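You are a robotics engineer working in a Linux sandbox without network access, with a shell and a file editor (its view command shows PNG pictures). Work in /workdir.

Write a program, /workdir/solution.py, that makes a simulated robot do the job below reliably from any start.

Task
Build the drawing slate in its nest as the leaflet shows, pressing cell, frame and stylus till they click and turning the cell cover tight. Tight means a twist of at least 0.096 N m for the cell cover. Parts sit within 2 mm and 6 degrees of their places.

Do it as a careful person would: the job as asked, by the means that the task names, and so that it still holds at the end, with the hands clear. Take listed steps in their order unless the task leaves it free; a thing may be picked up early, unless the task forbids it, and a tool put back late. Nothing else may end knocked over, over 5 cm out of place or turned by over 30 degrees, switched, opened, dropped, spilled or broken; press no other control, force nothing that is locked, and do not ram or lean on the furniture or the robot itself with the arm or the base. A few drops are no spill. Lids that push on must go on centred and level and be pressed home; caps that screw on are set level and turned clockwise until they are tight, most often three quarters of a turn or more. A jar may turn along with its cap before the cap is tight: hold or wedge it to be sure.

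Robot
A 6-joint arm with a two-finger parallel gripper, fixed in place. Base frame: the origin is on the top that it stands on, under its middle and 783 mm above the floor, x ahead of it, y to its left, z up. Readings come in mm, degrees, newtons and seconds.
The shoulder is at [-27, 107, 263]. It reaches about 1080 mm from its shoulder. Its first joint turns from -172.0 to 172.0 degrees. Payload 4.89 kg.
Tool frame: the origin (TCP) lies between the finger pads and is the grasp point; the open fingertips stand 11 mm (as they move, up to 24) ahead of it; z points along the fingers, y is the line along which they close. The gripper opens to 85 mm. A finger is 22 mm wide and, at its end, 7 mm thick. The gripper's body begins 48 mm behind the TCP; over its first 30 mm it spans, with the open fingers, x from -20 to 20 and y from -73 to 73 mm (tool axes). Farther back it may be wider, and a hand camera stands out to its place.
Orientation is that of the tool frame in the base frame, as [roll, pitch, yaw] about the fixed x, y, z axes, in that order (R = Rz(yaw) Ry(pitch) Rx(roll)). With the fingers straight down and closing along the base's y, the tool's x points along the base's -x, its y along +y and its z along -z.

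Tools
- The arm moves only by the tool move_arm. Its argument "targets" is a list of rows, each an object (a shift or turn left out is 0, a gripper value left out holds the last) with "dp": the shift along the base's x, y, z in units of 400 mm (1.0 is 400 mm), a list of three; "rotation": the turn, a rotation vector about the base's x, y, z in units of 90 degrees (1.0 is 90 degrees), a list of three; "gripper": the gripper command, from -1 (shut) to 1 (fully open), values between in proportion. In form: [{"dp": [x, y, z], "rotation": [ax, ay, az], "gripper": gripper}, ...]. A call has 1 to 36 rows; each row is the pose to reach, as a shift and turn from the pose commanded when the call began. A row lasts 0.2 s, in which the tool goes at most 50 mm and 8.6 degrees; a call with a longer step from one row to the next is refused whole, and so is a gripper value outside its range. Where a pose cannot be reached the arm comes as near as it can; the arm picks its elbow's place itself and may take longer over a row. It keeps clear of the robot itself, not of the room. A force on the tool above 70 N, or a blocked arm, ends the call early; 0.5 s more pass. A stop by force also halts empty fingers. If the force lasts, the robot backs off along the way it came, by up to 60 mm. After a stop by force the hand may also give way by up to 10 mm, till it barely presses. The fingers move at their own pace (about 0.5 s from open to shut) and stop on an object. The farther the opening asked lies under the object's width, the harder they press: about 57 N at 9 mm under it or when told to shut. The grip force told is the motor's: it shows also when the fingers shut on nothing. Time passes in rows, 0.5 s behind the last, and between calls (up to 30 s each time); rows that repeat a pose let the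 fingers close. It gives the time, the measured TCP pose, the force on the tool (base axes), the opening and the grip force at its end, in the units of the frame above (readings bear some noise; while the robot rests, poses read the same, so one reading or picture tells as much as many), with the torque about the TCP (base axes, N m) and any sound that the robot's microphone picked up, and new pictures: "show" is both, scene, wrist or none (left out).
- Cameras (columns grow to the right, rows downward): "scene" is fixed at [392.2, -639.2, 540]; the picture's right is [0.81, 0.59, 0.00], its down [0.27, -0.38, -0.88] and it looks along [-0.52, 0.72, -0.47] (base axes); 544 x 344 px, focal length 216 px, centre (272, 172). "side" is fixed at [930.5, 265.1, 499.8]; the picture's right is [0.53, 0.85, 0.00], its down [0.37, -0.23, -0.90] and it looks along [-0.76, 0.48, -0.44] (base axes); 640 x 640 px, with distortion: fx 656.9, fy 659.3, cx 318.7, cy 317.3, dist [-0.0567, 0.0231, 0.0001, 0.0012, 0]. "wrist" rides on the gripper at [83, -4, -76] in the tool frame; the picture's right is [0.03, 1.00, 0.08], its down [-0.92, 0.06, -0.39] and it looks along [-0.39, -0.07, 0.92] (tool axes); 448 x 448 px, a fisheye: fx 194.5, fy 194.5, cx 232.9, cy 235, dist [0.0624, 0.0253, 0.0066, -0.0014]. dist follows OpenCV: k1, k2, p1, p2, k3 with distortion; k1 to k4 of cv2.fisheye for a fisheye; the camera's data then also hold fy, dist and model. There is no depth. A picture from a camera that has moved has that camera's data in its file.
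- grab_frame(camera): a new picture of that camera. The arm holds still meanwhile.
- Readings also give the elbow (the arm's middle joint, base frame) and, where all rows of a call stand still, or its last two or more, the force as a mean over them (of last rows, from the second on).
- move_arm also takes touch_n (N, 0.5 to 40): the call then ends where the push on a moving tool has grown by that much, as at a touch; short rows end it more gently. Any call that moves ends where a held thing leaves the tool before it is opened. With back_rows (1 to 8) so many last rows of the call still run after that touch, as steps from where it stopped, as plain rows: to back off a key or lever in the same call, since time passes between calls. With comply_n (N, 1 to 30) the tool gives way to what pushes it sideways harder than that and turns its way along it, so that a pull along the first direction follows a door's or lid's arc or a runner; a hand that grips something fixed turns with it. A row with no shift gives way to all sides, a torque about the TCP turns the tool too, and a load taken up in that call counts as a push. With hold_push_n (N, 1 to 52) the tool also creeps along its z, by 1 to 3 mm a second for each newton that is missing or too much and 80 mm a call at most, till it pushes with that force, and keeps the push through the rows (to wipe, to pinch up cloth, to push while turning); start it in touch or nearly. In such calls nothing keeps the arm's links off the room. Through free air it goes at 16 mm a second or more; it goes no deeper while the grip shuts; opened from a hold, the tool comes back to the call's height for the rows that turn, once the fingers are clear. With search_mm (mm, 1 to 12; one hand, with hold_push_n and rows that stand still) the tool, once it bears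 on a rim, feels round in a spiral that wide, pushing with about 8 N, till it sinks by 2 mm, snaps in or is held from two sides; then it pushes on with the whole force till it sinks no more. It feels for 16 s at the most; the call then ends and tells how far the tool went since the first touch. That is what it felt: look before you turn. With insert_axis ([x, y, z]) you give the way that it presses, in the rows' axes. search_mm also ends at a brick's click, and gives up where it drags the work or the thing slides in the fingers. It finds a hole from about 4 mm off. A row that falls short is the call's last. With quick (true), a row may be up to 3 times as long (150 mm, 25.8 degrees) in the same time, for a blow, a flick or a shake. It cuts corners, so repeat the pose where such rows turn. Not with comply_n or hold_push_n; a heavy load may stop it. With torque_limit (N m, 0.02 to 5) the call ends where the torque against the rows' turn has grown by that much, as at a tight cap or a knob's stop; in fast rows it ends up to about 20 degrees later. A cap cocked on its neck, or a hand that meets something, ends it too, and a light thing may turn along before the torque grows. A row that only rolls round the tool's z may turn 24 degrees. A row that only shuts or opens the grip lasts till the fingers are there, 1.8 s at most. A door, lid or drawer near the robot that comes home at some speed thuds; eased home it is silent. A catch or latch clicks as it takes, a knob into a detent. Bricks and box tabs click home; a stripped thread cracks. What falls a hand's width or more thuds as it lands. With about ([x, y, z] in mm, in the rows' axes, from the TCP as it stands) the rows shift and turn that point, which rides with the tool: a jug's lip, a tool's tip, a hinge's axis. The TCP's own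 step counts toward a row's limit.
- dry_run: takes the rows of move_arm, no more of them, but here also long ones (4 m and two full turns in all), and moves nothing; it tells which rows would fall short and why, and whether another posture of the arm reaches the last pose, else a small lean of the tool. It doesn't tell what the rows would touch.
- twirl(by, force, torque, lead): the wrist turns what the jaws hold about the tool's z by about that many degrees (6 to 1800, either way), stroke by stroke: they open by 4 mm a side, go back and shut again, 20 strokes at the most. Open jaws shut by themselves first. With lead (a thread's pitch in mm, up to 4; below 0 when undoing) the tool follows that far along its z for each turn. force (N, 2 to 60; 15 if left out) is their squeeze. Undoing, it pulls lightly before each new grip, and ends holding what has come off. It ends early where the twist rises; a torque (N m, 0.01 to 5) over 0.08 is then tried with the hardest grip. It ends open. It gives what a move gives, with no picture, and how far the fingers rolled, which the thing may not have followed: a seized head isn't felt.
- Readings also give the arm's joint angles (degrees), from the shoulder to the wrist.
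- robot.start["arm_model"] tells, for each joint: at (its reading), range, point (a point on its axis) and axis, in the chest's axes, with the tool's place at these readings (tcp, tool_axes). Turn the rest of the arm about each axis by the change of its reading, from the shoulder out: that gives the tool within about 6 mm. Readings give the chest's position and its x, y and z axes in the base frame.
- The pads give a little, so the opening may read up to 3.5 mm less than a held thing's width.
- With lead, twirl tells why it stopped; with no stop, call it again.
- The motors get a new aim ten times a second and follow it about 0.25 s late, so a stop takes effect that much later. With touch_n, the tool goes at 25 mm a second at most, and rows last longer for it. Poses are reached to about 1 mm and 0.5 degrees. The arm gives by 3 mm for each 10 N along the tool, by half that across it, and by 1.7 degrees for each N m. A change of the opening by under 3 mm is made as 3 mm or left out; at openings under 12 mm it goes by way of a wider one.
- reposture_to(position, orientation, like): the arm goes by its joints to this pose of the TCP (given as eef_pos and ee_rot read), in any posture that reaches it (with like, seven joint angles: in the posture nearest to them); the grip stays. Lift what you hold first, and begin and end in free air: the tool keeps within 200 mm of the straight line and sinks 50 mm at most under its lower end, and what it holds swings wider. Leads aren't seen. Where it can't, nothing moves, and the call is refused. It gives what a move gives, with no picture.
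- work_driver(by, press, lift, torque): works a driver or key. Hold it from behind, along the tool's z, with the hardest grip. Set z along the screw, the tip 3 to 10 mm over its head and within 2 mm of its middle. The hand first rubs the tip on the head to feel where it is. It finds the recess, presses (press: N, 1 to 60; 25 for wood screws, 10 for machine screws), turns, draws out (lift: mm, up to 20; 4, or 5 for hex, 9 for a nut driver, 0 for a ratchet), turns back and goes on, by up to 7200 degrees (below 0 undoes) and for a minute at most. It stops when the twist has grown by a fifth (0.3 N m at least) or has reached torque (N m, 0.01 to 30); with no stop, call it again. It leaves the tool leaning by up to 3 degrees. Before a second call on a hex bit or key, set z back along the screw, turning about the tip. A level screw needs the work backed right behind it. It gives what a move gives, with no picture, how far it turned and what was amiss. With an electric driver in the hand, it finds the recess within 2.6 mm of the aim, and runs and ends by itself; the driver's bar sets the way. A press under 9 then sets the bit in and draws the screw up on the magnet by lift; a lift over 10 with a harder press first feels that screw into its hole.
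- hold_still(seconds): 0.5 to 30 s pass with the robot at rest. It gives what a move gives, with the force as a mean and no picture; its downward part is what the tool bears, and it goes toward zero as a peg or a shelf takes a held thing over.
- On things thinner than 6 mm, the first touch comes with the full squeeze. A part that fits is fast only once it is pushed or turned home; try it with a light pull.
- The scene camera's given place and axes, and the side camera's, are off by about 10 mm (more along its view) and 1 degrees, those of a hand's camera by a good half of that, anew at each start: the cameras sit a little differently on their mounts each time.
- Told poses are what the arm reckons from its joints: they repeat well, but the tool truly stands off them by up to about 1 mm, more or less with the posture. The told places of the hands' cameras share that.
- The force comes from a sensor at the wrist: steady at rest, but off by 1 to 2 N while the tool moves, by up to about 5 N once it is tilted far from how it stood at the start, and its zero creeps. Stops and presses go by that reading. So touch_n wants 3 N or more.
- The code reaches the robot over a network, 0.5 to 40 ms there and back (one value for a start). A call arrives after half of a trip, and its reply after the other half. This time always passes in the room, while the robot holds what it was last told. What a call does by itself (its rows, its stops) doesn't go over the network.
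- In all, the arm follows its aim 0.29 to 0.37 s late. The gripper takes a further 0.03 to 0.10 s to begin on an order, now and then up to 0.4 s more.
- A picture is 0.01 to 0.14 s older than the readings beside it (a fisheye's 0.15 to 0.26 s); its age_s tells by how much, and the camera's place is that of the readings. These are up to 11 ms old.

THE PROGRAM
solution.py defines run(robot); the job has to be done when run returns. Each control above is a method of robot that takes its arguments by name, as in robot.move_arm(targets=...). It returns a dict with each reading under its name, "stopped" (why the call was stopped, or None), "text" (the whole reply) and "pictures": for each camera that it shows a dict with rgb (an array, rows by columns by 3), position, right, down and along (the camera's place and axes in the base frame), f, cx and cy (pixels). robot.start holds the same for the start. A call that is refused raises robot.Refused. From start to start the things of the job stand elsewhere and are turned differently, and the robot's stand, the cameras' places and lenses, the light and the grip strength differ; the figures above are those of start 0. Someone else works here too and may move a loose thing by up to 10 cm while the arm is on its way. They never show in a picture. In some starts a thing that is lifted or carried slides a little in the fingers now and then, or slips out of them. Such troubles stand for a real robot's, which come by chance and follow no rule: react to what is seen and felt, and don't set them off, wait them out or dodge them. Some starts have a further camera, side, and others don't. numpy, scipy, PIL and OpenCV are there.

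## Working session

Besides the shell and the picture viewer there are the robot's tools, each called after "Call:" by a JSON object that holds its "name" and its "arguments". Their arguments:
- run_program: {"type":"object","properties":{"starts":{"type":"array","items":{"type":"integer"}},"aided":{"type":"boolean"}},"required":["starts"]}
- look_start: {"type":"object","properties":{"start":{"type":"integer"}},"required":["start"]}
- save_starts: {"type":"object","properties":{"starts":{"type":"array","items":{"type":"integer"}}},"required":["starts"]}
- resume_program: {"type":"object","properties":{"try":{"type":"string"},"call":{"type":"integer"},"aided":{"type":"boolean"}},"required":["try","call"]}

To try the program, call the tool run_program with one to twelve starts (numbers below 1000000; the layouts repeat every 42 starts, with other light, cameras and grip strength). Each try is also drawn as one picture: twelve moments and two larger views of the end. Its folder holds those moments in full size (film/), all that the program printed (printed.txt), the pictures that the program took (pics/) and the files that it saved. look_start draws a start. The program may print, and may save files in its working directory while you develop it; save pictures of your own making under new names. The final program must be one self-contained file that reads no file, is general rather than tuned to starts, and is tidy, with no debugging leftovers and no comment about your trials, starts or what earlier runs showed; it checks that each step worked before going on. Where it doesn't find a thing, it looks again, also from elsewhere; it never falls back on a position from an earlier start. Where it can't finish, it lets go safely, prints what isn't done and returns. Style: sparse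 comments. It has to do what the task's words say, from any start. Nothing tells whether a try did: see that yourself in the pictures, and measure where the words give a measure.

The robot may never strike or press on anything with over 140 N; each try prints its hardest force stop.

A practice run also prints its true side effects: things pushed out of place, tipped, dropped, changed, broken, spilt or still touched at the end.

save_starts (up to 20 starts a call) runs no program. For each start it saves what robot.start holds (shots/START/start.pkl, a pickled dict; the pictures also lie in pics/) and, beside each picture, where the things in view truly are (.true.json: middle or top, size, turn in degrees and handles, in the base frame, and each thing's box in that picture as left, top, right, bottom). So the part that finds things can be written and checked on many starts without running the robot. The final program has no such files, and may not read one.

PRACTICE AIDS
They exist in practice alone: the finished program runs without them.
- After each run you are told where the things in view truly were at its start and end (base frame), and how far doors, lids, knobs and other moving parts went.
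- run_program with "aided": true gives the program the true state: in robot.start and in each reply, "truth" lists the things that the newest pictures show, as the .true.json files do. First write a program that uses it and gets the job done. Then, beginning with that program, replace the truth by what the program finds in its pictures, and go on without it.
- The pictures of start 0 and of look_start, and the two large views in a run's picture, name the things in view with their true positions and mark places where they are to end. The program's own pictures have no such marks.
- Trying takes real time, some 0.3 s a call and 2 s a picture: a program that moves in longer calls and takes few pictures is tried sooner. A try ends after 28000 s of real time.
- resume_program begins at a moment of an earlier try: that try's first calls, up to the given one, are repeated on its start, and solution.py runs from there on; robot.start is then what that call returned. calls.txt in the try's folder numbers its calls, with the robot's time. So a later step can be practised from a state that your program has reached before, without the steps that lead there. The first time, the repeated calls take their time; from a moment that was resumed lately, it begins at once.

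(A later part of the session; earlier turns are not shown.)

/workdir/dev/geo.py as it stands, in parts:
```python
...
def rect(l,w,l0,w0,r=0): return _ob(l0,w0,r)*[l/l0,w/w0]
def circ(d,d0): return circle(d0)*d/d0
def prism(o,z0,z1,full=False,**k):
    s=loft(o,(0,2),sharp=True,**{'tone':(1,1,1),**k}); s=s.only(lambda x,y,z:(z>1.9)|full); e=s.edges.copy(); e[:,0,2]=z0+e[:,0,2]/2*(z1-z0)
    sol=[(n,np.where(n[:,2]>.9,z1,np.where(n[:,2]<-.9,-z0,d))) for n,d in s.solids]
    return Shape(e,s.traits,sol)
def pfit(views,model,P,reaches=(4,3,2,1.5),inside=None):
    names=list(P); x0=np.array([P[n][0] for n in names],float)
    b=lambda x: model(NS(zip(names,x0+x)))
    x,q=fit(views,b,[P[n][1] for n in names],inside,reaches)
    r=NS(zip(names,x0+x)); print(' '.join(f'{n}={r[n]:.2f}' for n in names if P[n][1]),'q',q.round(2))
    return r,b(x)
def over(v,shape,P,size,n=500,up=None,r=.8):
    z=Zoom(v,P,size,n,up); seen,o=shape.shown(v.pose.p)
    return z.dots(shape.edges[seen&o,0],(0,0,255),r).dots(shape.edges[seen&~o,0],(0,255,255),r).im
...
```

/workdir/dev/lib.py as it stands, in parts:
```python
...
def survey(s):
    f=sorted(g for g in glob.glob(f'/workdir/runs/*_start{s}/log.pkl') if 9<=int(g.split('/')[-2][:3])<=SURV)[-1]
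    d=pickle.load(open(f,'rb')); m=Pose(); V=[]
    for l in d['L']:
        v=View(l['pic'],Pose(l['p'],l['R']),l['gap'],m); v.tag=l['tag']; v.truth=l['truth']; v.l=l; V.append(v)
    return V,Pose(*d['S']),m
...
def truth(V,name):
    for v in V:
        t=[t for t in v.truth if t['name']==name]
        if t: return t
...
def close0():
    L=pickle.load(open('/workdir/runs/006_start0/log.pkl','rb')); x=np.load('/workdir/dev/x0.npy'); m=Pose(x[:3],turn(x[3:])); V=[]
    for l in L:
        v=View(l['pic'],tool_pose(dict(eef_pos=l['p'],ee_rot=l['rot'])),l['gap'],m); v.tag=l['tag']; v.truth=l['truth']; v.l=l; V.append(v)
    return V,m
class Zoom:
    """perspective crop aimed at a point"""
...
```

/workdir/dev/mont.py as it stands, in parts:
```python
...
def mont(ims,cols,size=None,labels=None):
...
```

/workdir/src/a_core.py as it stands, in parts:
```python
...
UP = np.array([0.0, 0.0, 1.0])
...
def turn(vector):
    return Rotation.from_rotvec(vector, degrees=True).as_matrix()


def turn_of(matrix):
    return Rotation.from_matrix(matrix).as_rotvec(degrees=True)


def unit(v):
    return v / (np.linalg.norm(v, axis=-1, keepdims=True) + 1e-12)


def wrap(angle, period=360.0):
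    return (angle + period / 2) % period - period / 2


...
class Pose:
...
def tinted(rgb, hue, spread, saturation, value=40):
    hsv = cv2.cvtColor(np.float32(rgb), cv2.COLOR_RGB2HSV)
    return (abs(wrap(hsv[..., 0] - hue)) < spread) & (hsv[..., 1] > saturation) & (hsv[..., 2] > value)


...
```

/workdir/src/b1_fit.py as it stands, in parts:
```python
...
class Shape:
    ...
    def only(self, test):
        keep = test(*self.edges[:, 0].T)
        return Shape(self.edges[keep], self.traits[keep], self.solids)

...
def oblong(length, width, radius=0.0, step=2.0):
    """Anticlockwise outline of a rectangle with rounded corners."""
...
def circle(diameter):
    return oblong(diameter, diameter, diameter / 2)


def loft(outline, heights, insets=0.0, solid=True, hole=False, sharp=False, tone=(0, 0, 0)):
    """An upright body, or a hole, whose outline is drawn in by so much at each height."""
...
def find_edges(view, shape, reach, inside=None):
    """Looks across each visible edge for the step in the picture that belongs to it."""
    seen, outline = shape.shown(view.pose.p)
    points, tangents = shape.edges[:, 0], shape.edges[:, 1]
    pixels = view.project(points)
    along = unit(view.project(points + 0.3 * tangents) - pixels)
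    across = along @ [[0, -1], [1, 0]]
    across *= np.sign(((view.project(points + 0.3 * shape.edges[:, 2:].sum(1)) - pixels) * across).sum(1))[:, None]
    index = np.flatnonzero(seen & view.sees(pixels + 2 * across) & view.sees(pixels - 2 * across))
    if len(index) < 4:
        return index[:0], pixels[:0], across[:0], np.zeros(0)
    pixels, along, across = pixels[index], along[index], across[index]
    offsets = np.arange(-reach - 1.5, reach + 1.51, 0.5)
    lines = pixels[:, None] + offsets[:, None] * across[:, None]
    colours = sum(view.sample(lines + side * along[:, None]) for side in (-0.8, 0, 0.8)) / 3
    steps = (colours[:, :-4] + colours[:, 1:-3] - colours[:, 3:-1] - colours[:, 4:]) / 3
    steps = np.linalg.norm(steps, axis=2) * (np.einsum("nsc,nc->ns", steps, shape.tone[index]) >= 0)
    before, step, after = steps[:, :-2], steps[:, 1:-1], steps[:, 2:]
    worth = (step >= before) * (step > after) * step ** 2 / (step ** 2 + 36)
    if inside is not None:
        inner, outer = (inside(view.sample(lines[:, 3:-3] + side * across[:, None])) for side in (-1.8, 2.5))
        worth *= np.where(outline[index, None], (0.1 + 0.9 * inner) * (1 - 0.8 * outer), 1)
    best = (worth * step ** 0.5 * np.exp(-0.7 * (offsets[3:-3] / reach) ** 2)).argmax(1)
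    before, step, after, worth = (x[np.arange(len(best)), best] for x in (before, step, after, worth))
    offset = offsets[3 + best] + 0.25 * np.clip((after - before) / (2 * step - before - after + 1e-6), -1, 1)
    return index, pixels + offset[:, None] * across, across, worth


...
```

View /workdir/v/a.png

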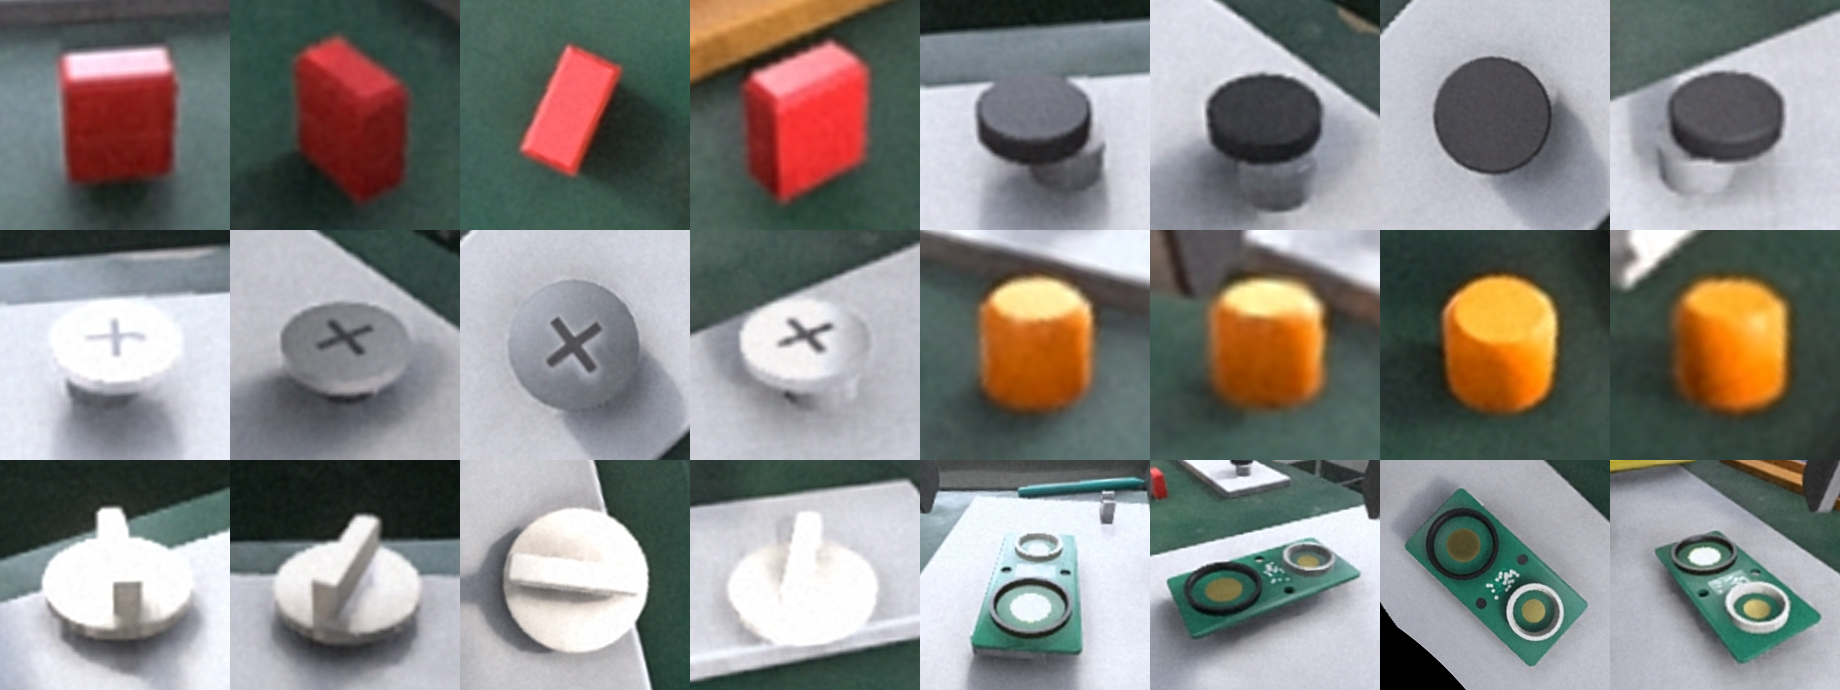

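```bash
cd /workdir && cat > dev/t.py <<'E'
from geo import *
V,m=close0(); ims=[]; k=1.005
def at(s,p): return s.at([p.x,p.y,p.z],turn([0,0,p.yaw]),k)
def pose(x,y,z,yaw): return dict(x=(x,1),y=(y,1),z=(z,1),yaw=(yaw,3))
def show(W,s,r,sz): ims.extend(over(v,s,[r.x,r.y,r.z+sz/8],sz,230,r=.6) for v in W)
G=(-1,.5,-.2)
def board(p):
    s=prism(rect(p.L,p.W,30,62,2),0,p.t,True,tone=G)
    s+=(prism(circ(p.od,25),p.t,p.h,solid=False,tone=(-1,-1,-1))+prism(circ(p.id,22),p.t,p.h,hole=True,tone=(-1,-1,-1))).at([p.cx,p.cy,0])
    s+=(prism(circ(p.od2,19),p.t,p.h2,solid=False)+prism(circ(p.id2,16),p.t,p.h2,hole=True)).at([p.kx,p.ky,0])
    return at(s,p)
W=V[40:44]; r,s=pfit(W,board,dict(pose(272,504,10.6,92+180),L=(30,1),W=(62,1),t=(1.6,0),od=(25,1),id=(22,1),h=(4.2,1),cx=(0,1),cy=(15,1),od2=(19,1),id2=(16,1),h2=(4.6,1),kx=(0,1),ky=(-18,1))); show(W,s,r,75)
def cover(p):
    s=prism(circ(p.d,28),p.z1,p.z2,True,tone=(0,0,0))+prism(rect(p.l,p.w,26,5),p.z2,13.6)+prism(circ(p.d2,22),0,p.z1,True,tone=(0,0,0))
    return at(s,p)
W=V[36:40]; r,s=pfit(W,cover,dict(pose(315,877,2.7,-15),d=(28,1),z1=(4,1),z2=(6,1),l=(25,1),w=(5,1),d2=(22,1))); show(W,s,r,44)
def cell(p):
    s=prism(circ(p.d,20),0,3.2,True,tone=(0,0,0))
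    for a in(0,90): s+=prism(rect(p.l,p.w,10,1.4),3,p.h,solid=False,tone=(-1,-1,-1)).only(lambda x,y,z:abs(x)>1).at(R=turn([0,0,a]))
    return at(s,p)
W=V[28:32]; r,s=pfit(W,cell,dict(pose(310,737,10.6,-89),d=(20,1),l=(10,1),w=(1.4,.5),h=(3.3,.3))); show(W,s,r,36)
W=V[24:28]; r,s=pfit(W,lambda p:at(prism(circ(p.d,18),0,p.h,True,tone=(-1,-1,-1)),p),dict(pose(321,643,10.6,0),d=(18,1),h=(5,1))); show(W,s,r,36)
a=mont(ims,8); ims=[]
for n,i,sz in (('screen panel',44,120),('stylus',48,110)):
    t=truth(V[i:i+4],n); ims+=[Zoom(v,t[0]['centre'],sz,230).im for v in V[i:i+4]]; print(t)
b=mont(ims,8); t=truth(V[52:56],'slate frame'); print(t)
c=mont([Zoom(v,t[0]['centre'],190,460).im for v in V[52:56]],4)
cv2.imwrite('v/a.png',np.vstack([a,b,c]))
E
python dev/t.py
```

```text
x=272.19 y=504.10 z=10.48 yaw=272.53 L=29.99 W=61.81 od=24.01 id=23.56 h=3.98 cx=-0.70 cy=14.90 od2=20.13 id2=16.50 h2=4.18 kx=0.25 ky=-18.05 q [0.49 0.41 0.49 0.39]
x=315.15 y=876.45 z=2.70 yaw=-14.93 d=28.23 z1=3.53 z2=5.79 l=25.12 w=4.64 d2=23.09 q [0.39 0.5  0.86 0.52]
x=310.06 y=737.19 z=10.26 yaw=-89.11 d=20.19 l=9.91 w=1.72 h=3.36 q [0.39 0.71 0.8  0.44]
x=321.03 y=643.25 z=10.55 yaw=0.30 d=17.93 h=3.97 q [0.54 0.75 0.76 0.49]
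[{'name': 'screen panel', 'centre': [267.0, 394.0, 13.0], 'size': [97.0, 58.0, 4.0], 'yaw': -97.0, 'tilt': 0, 'foot_top_z': [11.0, 15.0]}]
[{'name': 'stylus', 'centre': [394.0, 484.0, 1.0], 'size': [95.0, 8.0, 8.0], 'yaw': 111.0, 'tilt': 75, 'foot_top_z': [-4.0, 6.0]}]
[{'name': 'slate frame', 'centre': [83.0, 487.0, 11.0], 'size': [151.0, 92.0, 13.0], 'yaw': -97.0, 'tilt': 9, 'foot_top_z': [-4.0, 25.0]}]
```

View /workdir/v/a.png

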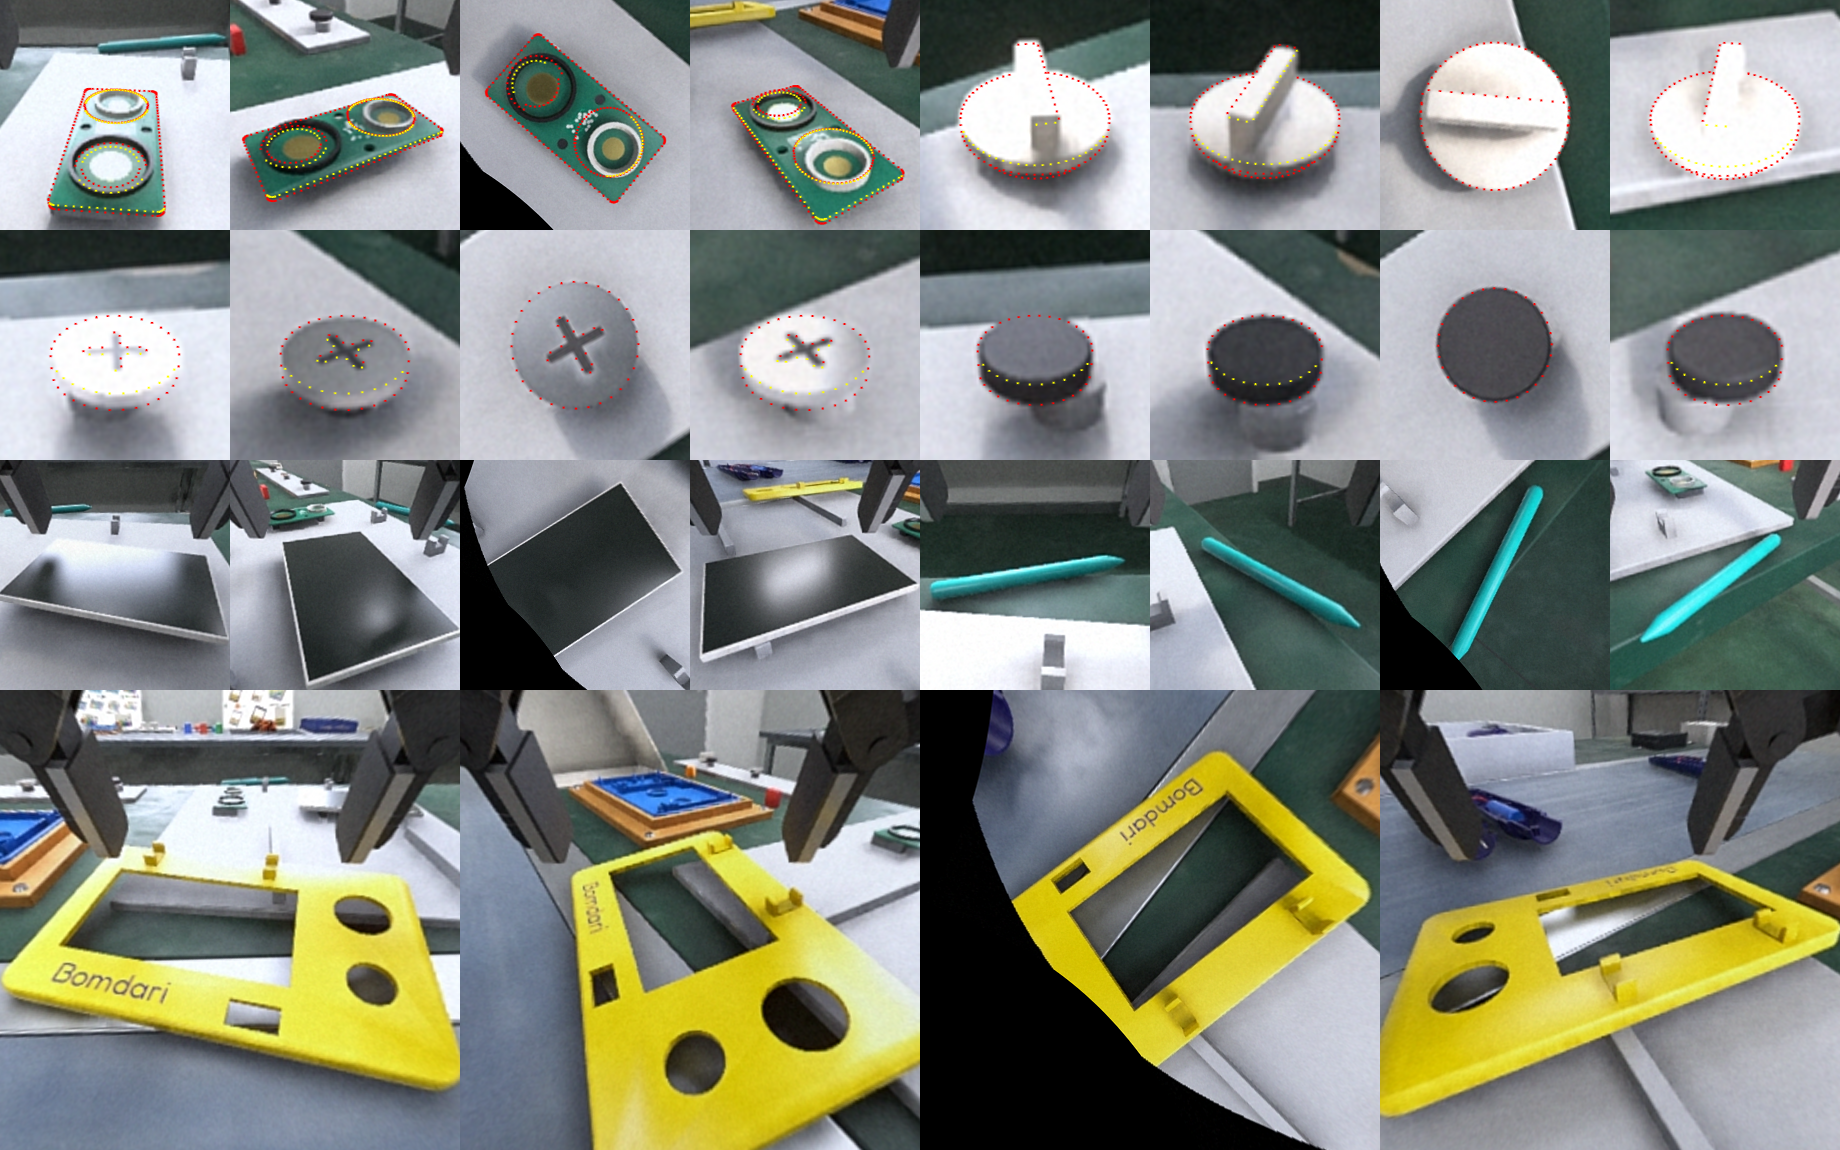

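```bash
cd /workdir && cat > dev/t.py <<'E'
from geo import *
V,m=close0(); ims=[]; k=1.005
def at(s,p): return s.at([p.x,p.y,p.z],turn([0,0,p.yaw])@turn([p.get('a',0),p.get('b',0),0]),k)
def pose(x,y,z,yaw): return dict(x=(x,1),y=(y,1),z=(z,1),yaw=(yaw,3))
def show(W,s,r,sz,n=460): ims.extend(over(v,s,[r.x,r.y,r.z+3],sz,n,r=.6) for v in W)
G=(-1,.5,-.2)
def board(p):
    s=prism(rect(p.L,p.W,30,62,2),0,p.t,True,tone=G)
    s+=(prism(circ(p.od,25),p.t,p.h,True,solid=False,tone=(-1,-1,-1))+prism(circ(p.id,22),p.t,p.h,True,hole=True,tone=(-1,-1,-1))).at([p.cx,p.cy,0])
    s+=(prism(circ(p.od2,19),p.t,p.h2,solid=False)+prism(circ(p.id2,16),p.t,p.h2,hole=True)).at([p.kx,p.ky,0])
    for x in (p.h1x,p.h2x): s+=prism(circ(p.hd,4),0,p.t,hole=True,tone=(-.5,1,0)).at([x,p.hy,0])
    return at(s,p)
W=V[40:44]; r,s=pfit(W,board,dict(pose(272,504,10.6,92),L=(30,1),W=(62,1),t=(1.6,0),od=(25,1),id=(22,1),h=(3.8,1),cx=(0,1),cy=(15,1),od2=(19,1),id2=(16,1),h2=(4.6,1),kx=(0,1),ky=(-18,1),h1x=(-10.5,1),h2x=(10.5,1),hy=(-2.5,1),hd=(4.2,1))); show(W[1:3],s,r,75)
W=V[44:48]; r,s=pfit(W,lambda p:at(prism(rect(p.L,p.W,95,57),0,4,tone=(-1,-1,-1)),p),dict(pose(267,394,10.6,-97),L=(95,1),W=(57,1))); show(W[3:],s,r,120)
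def stylus(p):
    s=loft(circle(8),(-47,-36,44,47),(3.2,0,0,1.5),tone=(-1,.6,.6)); e=s.edges[:,0]; e[:,:2]*=p.d/8; e[:,2]=np.interp(e[:,2],(-47,-36,44,47),(-p.l,p.c,p.l-3,p.l)); s.solids=[]
    return at(s.at(R=turn([0,90,0])),p)
W=V[48:52]; r,s=pfit(W,stylus,dict(pose(394,484,1,111),b=(0,3),d=(8,1),l=(47,1),c=(-36,3)));show(W[3:],s,r,110)
Y=(.6,.6,-1)
def frame(p):
    s=loft(rect(p.L,p.W,150,92,7),(0,4,6),(0,0,p.ch),solid=False,tone=Y); e=s.edges[:,0]; e[:,2]=np.interp(e[:,2],(0,4,6),(p.z0,p.z1,6))
    s+=prism(rect(p.wl,p.ww,86,48),p.zb,6,True,hole=True,tone=Y).at([p.wx,p.wy,0])
    s+=prism(circ(p.cd,24),p.zb,6,True,hole=True,tone=Y).at([p.cx,p.cy,0])
    s+=prism(circ(p.kd,16),p.zb,6,True,hole=True,tone=Y).at([p.kx,p.ky,0])
    s+=prism(rect(p.sl,p.sw,16,9),p.zb,6,True,hole=True,tone=Y).at([p.sx,p.sy,0])
    s.traits[:,0]=0
    return at(s,p)
W=V[52:56]
P=dict(pose(83,487,5,-97),a=(9,2),b=(0,2),L=(150,0),W=(92,0),ch=(1.5,0),z0=(0,0),z1=(4,0),zb=(4,0),wl=(86,0),ww=(48,0),wx=(-18,0),wy=(0,0),cd=(24,0),cx=(53,0),cy=(15,0),kd=(17,0),kx=(53,0),ky=(-18,0),sl=(17,0),sw=(10,0),sx=(16,0),sy=(-37.7,0))
best=None
for a in(-8,8):
  for b in(-3,0,3):
    P['a']=(a,3);P['b']=(b,3);r,s=pfit(W,frame,P,(10,8,5,3,2)); q=fit(W,lambda x:s,[1],reaches=(2,))[1].mean()
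    if best is None or q>best[0]: best=q,r
P={n:(best[1][n],.7) for n in P}; P['ch']=(1.5,0)
r,s=pfit(W,frame,P,(5,4,3,2,1.5)); show(W,s,r,190)
pickle.dump(dict(r),open('/tmp/frame0.pkl','wb'))
cv2.imwrite('v/a.png',mont(ims,4))
E
python dev/t.py | sed -n '1,3p;$p'
```

```text
x=272.16 y=504.07 z=10.63 yaw=92.53 L=29.74 W=61.60 od=24.71 id=20.99 h=1.74 cx=0.08 cy=15.46 od2=18.71 id2=16.10 h2=4.59 kx=-0.00 ky=-18.22 h1x=-10.50 h2x=10.49 hy=-3.25 hd=3.80 q [0.59 0.52 0.77 0.58]
x=266.94 y=393.50 z=10.54 yaw=-96.75 L=93.73 W=55.44 q [0.6  0.73 0.93 0.88]
x=394.26 y=483.72 z=0.76 yaw=111.11 b=-0.25 d=8.01 l=46.91 c=-37.52 q [0.61 0.84 0.91 0.33]
x=83.52 y=487.35 z=4.67 yaw=-97.03 a=9.22 b=0.68 L=150.26 W=91.51 z0=-0.66 z1=5.38 zb=6.08 wl=88.85 ww=49.46 wx=-17.57 wy=0.72 cd=23.56 cx=53.37 cy=15.46 kd=16.78 kx=53.40 ky=-18.11 sl=16.98 sw=9.15 sx=16.43 sy=-37.78 q [0.71 0.72 0.91 0.81]
```

View /workdir/v/a.png

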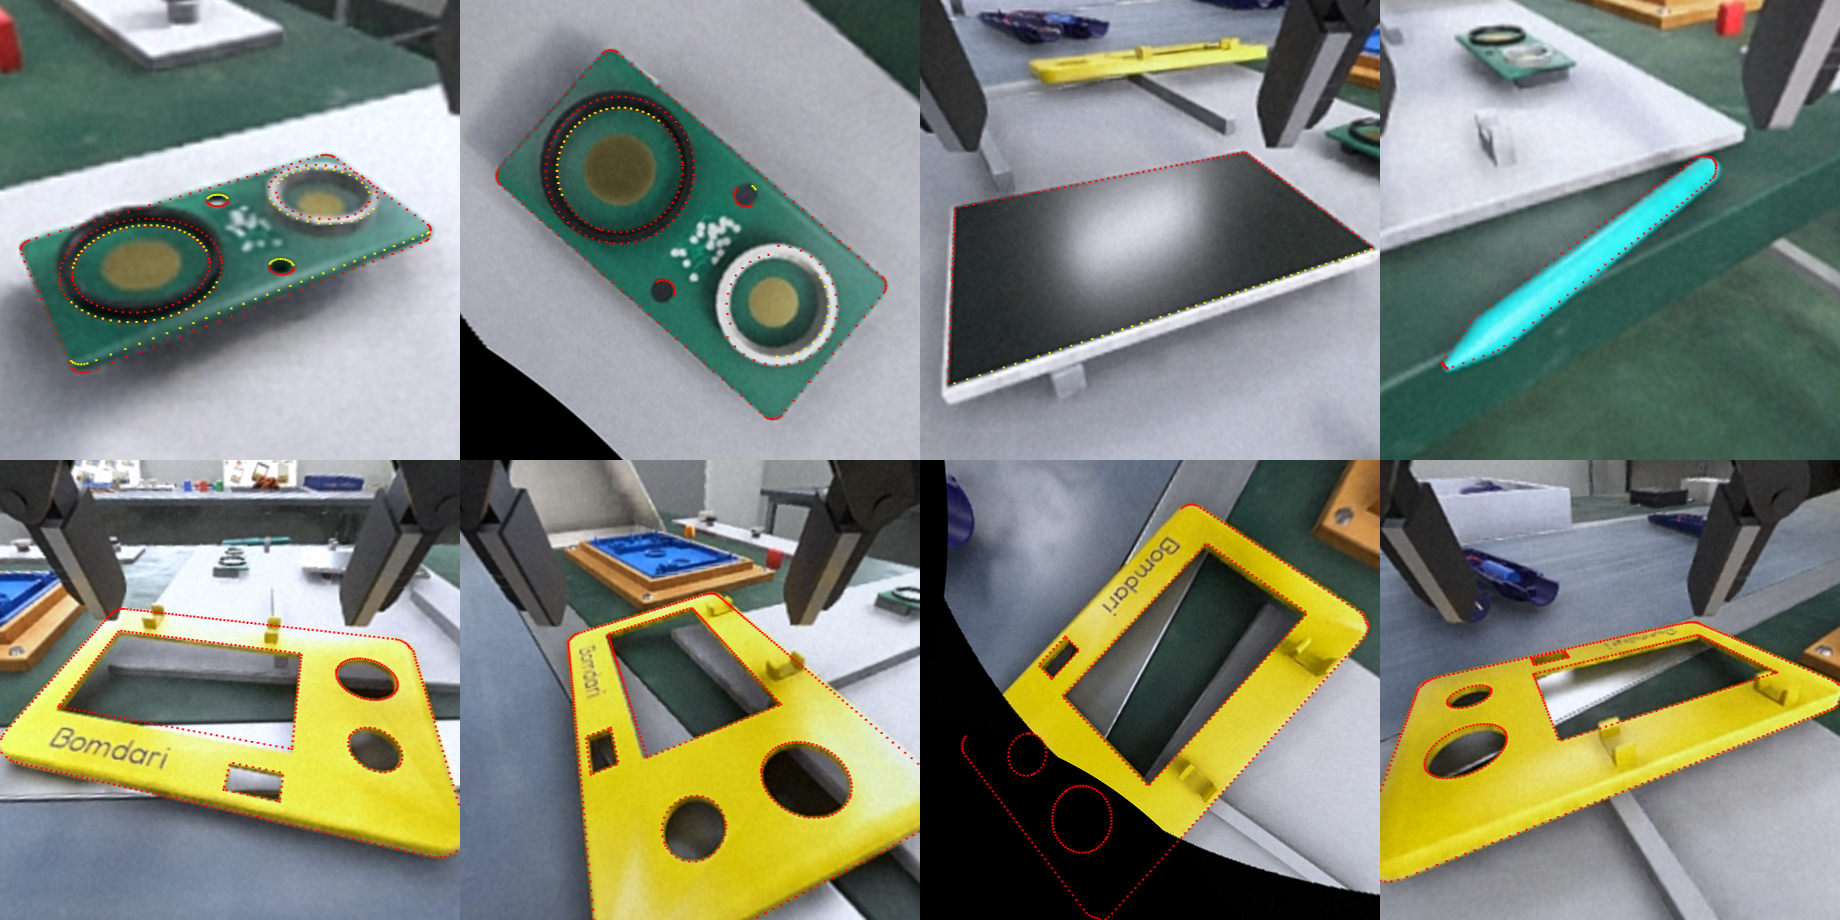

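```bash
cd /workdir
cat > src/b2_parts.py <<'E'
# ---------------------------------------------------------------- the parts (mm, at nominal size, from their feet)

LIGHT, DARK, BLUE, GREEN, YELLOW, RED = (1, 1, 1), (-1, -1, -1), (-0.3, 0, 1), (-1, 0.5, -0.2), (1, 1, -1), (1, -0.6, -0.6)


def crest(outline, z, tone=LIGHT, hole=False):
    """The upper edge alone of a wall."""
    return loft(outline, (z - 1, z), solid=False, hole=hole, sharp=True, tone=tone).only(lambda x, y, h: h > z - 0.1)


def ring(outer, inner, z, tone=LIGHT):
    return crest(outer, z, tone) + crest(inner, z, tone, hole=True)


RIM = crest(oblong(149.8, 91.7, 7), 8.5, BLUE)
RIBS = (crest(oblong(2.2, 56), 9).at((-61, 0, 0)) + crest(oblong(2.2, 56), 9).at((25, 0, 0))
        + crest(oblong(146.3, 88.2, 5.3), 8.5, hole=True))
for x, y in ((-40, -26), (4, 26)):
    RIBS += ring(circle(23), circle(20.5), 5.5).at((x, 0, 0)) + crest(oblong(15.8, 1.9), 6.6).at((53, y, 0))


def is_blue(rgb):
    return tinted(rgb, 220, 30, 0.35)


def calibrate(views, rough):
    """Fits the back's pose and size together with the camera's seat on the hand."""
    mount = views[0].mount
    slate, seat, scale = rough, Pose(), 1.0
    for shape, inside, reaches in ((RIM, is_blue, (20, 14, 9, 6, 4, 3)), (RIM + RIBS, None, (3, 2, 2, 1.5))):
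        def build(x):
            mount.p, mount.R = seat.p + x[:3], seat.R @ turn(x[3:6])
            return shape.at(slate.p + x[6:9], turn(x[9:12]) @ slate.R, scale + x[12])
        x, found = fit(views, build, [3, 3, 5, 0.4, 0.4, 0.4, 8, 8, 8, 0.03, 0.03, 3, 0.04], inside, reaches)
        slate, seat, scale = Pose(slate.p + x[6:9], turn(x[9:12]) @ slate.R), Pose(mount.p, mount.R), scale + x[12]
    return slate, scale, found.min()


E
cat > dev/t.py <<'E'
from geo import *
import time
out={}
for s in range(36):
    V,S,m=survey(s); C=[v for v in V if v.tag in('cal','nest')]; t0=time.time()
    S,k,q=calibrate(C,S); t=truth(V,'slate back')[0]
    dz=t['centre'][2]-6.5*k-S.p[2]
    m.p+=C[0].told.R.T@UP*dz; S.p[2]+=dz
    out[s]=(S.p,S.R,k,m.p,m.R)
    print(s,(S.p-t['centre'])[:2],'dz %.1f'%dz,'%.1f'%wrap(S.yaw-t['yaw']),'L %.1f'%(k*150-t['size'][0]),'q %.2f'%q,m.p,turn_of(m.R),'%.1fs'%(time.time()-t0))
pickle.dump(out,open('dev/cal.pkl','wb'))
print({t['name'] for v in V for t in v.truth})
E
python dev/t.py
```

```text
0 [0.29 0.22] dz 0.9 0.3 L -0.3 q 0.70 [ 1.31 -2.59  4.52] [0.07 0.14 0.08] 0.1s
1 [-0.34  0.22] dz -2.9 -0.6 L 1.3 q 0.61 [ 5.6  -0.86  2.17] [-0.02  0.09  0.27] 0.1s
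2 [ 0.36 -0.6 ] dz -4.8 -0.3 L 1.2 q 0.68 [ 2.85 -3.19  3.81] [-0.29 -0.09 -0.01] 0.1s
3 [-0.02 -0.26] dz 2.7 0.3 L 3.3 q 0.47 [-6.8   1.47  0.05] [-0.29  0.13 -0.38] 0.1s
4 [-0.27 -0.33] dz -0.6 -0.3 L 4.4 q 0.52 [-4.03 -4.01  0.12] [-0.49  1.31  0.14] 0.1s
5 [-0.32 -0.17] dz -0.9 -0.1 L 2.3 q 0.49 [3.6  3.39 6.23] [-0.4   0.46  0.49] 0.1s
6 [0.65 0.05] dz 0.9 -0.5 L 0.6 q 0.60 [9.02 5.36 3.3 ] [ 0.01 -0.65 -0.37] 0.1s
7 [0.37 0.14] dz 6.6 0.1 L 3.3 q 0.55 [ 1.6  -2.6  -8.09] [-0.33 -0.25  0.3 ] 0.1s
8 [-0.2   0.05] dz 4.4 0.0 L 0.5 q 0.60 [ 1.86  0.98 -9.52] [-0.3  -0.62  0.37] 0.1s
9 [0.46 0.45] dz 1.2 -0.0 L 0.1 q 0.66 [-2.39 -2.3  -5.83] [-0.17 -0.18 -0.11] 0.1s
10 [-0.18  0.87] dz -11.0 -0.6 L 2.8 q 0.46 [ 4.82 -5.01  1.11] [-0.26 -0.03  0.3 ] 0.1s
11 [ 1.02 -0.27] dz 0.2 -0.2 L 0.5 q 0.58 [5.   3.19 7.97] [-0.2   0.07 -0.26] 0.1s
12 [-0.07  0.21] dz 2.4 -0.3 L 1.0 q 0.63 [ -3.49  -3.89 -10.33] [-0.03 -0.02  0.05] 0.1s
13 [0.34 0.12] dz 1.9 -0.6 L -0.1 q 0.55 [-0.27  3.44  0.45] [-0.39 -0.56  0.68] 0.1s
14 [-0.58  0.11] dz 0.8 -0.7 L 1.1 q 0.62 [ 2.32 -1.9  -3.24] [ 0.29 -0.03  0.27] 0.1s
15 [-0.01 -0.65] dz 8.5 -0.4 L 1.9 q 0.46 [  0.1   -0.5  -13.84] [1.13 0.29 0.37] 0.1s
16 [-8.74 10.23] dz 3.0 0.4 L -0.1 q 0.31 [-0.87  1.21 -1.61] [ 0.48 -0.09  0.32] 0.1s
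17 [0.5 0.4] dz -3.8 1.0 L 0.8 q 0.57 [-2.44 -5.52  3.61] [-0.66  0.45 -0.45] 0.1s
18 [ 0.87 -0.29] dz -5.0 -0.3 L 4.2 q 0.57 [-0.4  -5.39  2.72] [-0.73  0.44 -0.11] 0.1s
19 [0.97 0.22] dz 9.5 -0.1 L -0.3 q 0.57 [ -0.68   0.96 -12.65] [0.66 0.21 0.46] 0.1s
20 [ 0.46 -0.24] dz 6.5 -0.1 L 0.8 q 0.49 [ 0.07  2.2  -4.22] [-0.58 -0.22  0.14] 0.1s
21 [-0.3 -0.3] dz -2.8 0.0 L -1.2 q 0.70 [-5.19 -2.98  2.77] [ 0.08  0.17 -0.46] 0.1s
22 [-0.32  0.58] dz -7.4 -0.3 L 1.0 q 0.58 [-1.84  0.48 13.42] [-0.43 -0.57  0.5 ] 0.1s
23 [-0.15  0.24] dz -2.2 0.2 L 0.6 q 0.71 [ 2.58  7.37 12.68] [-0.49 -0.24 -0.57] 0.1s
24 [-0.54 -0.2 ] dz -1.3 -0.4 L -0.6 q 0.68 [6.87 0.61 5.62] [-0.37 -0.01 -0.26] 0.1s
25 [ 0.08 -0.89] dz 7.3 -0.5 L -0.5 q 0.56 [-3.78  2.65 -5.99] [ 0.23 -0.48  0.08] 0.1s
26 [-0.02 -0.88] dz 7.6 -0.0 L 0.3 q 0.62 [-4.84  6.32 -2.33] [-0.29 -0.09 -0.37] 0.1s
27 [-0.51 -0.07] dz 3.5 0.6 L 1.1 q 0.57 [ 7.68  1.66 -4.9 ] [-0.54  0.19 -0.31] 0.1s
28 [0.18 0.29] dz 2.4 -0.9 L -0.7 q 0.49 [ 0.87  0.93 -5.42] [ 0.2  -0.08  0.46] 0.1s
29 [ 0.21 -0.04] dz 4.0 -1.1 L 0.4 q 0.51 [-1.85  0.93 -5.68] [-0.09 -0.35  0.52] 0.1s
30 [ 0.   -0.07] dz 4.9 0.2 L -0.6 q 0.39 [-0.93 -6.09  7.09] [-0.19  0.68 -0.2 ] 0.1s
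31 [ 0.45 -0.69] dz 7.3 0.5 L 0.2 q 0.60 [  1.44   0.45 -10.5 ] [ 0.36 -0.27  0.06] 0.1s
32 [-0.04  0.13] dz 2.7 0.3 L 0.4 q 0.54 [ 2.35  3.36 -2.07] [-0.88  0.36 -0.04] 0.1s
33 [0.42 0.31] dz 6.0 0.2 L 0.7 q 0.61 [-4.19  1.85  2.07] [-0.76  0.04  0.53] 0.1s
34 [-0.   0.1] dz -1.0 0.8 L 0.1 q 0.61 [ 3.81 -4.14 -1.17] [-0.14 -0.09 -0.  ] 0.1s
35 [-0.14 -0.46] dz -6.9 -0.2 L -0.7 q 0.40 [-1.66 -1.91 14.63] [ 0.07  0.28 -0.27] 0.1s
{'small parts board', 'round magnet', 'lock slider', 'slate leaflet', 'slate frame', 'slate parts board', 'toy handle number two', 'battery lead', 'coin cell', 'erase key', 'slate back', 'screen panel', 'battery', 'front shell', 'cell cover', 'slate circuit board', 'stylus'}
```

```bash
cd /workdir && python - <<'E'
s=open('src/b1_fit.py').read()
s=s.replace('''    steps = np.linalg.norm(steps, axis=2) * (np.einsum("nsc,nc->ns", steps, shape.tone[index]) >= 0)
''','''    tone = unit(shape.tone[index, None])
    steps = np.where(tone.any(2), np.maximum(0, (steps * tone).sum(2)), np.linalg.norm(steps, axis=2))
''')
open('src/b1_fit.py','w').write(s)
s=open('src/b2_parts.py').read()
s=s.replace("(-0.3, 0, 1), (-1, 0.5, -0.2), (1, 1, -1), (1, -0.6, -0.6)","(0, 0, 1), (-1, 0.5, -0.2), (1, 1, -2), (2, -1, -1)")
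s=s.replace("(20, 14, 9, 6, 4, 3)), (RIM + RIBS, None, (3, 2, 2, 1.5))","(24, 16, 12, 9, 6, 4, 3)), (RIM + RIBS, None, (4, 3, 3, 2, 2, 1.5, 1.5))").replace("[3, 3, 5, 0.4, 0.4, 0.4, 8, 8, 8,","[4, 4, 8, 0.5, 0.5, 0.5, 8, 8, 8,")
open('src/b2_parts.py','w').write(s)
E
cat > dev/t.py <<'E'
from geo import *
import time
out={}; E=[]; ims=[]
for s in range(36):
    V,S,m=survey(s); C=[v for v in V if v.tag in('cal','nest')]; t0=time.time()
    S,k,q=calibrate(C,S); t=truth(V,'slate back')[0]
    dz=t['centre'][2]-6.5*k-S.p[2]
    m.p+=C[0].told.R.T@UP*dz; S.p[2]+=dz
    out[s]=(S.p,S.R,k,m.p,m.R)
    E.append([s,*(S.p-t['centre'])[:2],wrap(S.yaw-t['yaw']),k*150-t['size'][0],q])
    ims.append(over(C[1],(RIM+RIBS).at(S.p,S.R,k),S.p,190,620,S.R[:,1],.7)[100:520])
E=np.array(E); print(E.mean(0),E.std(0)); bad=np.argsort(-abs(E[:,1:5]).max(1))[:6]; print(E[bad]); print(np.sort(E[:,5]))
pickle.dump(out,open('dev/cal.pkl','wb'))
cv2.imwrite('v/a.png',mont([ims[i] for i in bad],3))
E
python dev/t.py
```

```text
[17.5   0.03  0.    0.02 -0.17  0.66] [10.39  0.59  0.72  0.46  0.59  0.08]
[[16.   -2.47  3.61  0.57 -0.64  0.41]
 [25.    0.33 -1.23 -0.73 -1.53  0.63]
 [21.   -0.31 -0.3   0.06 -1.31  0.78]
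 [17.    0.46  0.38  1.14  0.14  0.59]
 [11.    1.04 -0.32 -0.18  0.02  0.62]
 [19.    1.02  0.22  0.1  -0.68  0.74]]
[0.41 0.52 0.53 0.56 0.56 0.59 0.6  0.61 0.62 0.62 0.63 0.63 0.63 0.64 0.64 0.65 0.66 0.67 0.67 0.68 0.68 0.69 0.71 0.71 0.72 0.73 0.73 0.73 0.73 0.74 0.74 0.75 0.76 0.76 0.78 0.8 ]
```

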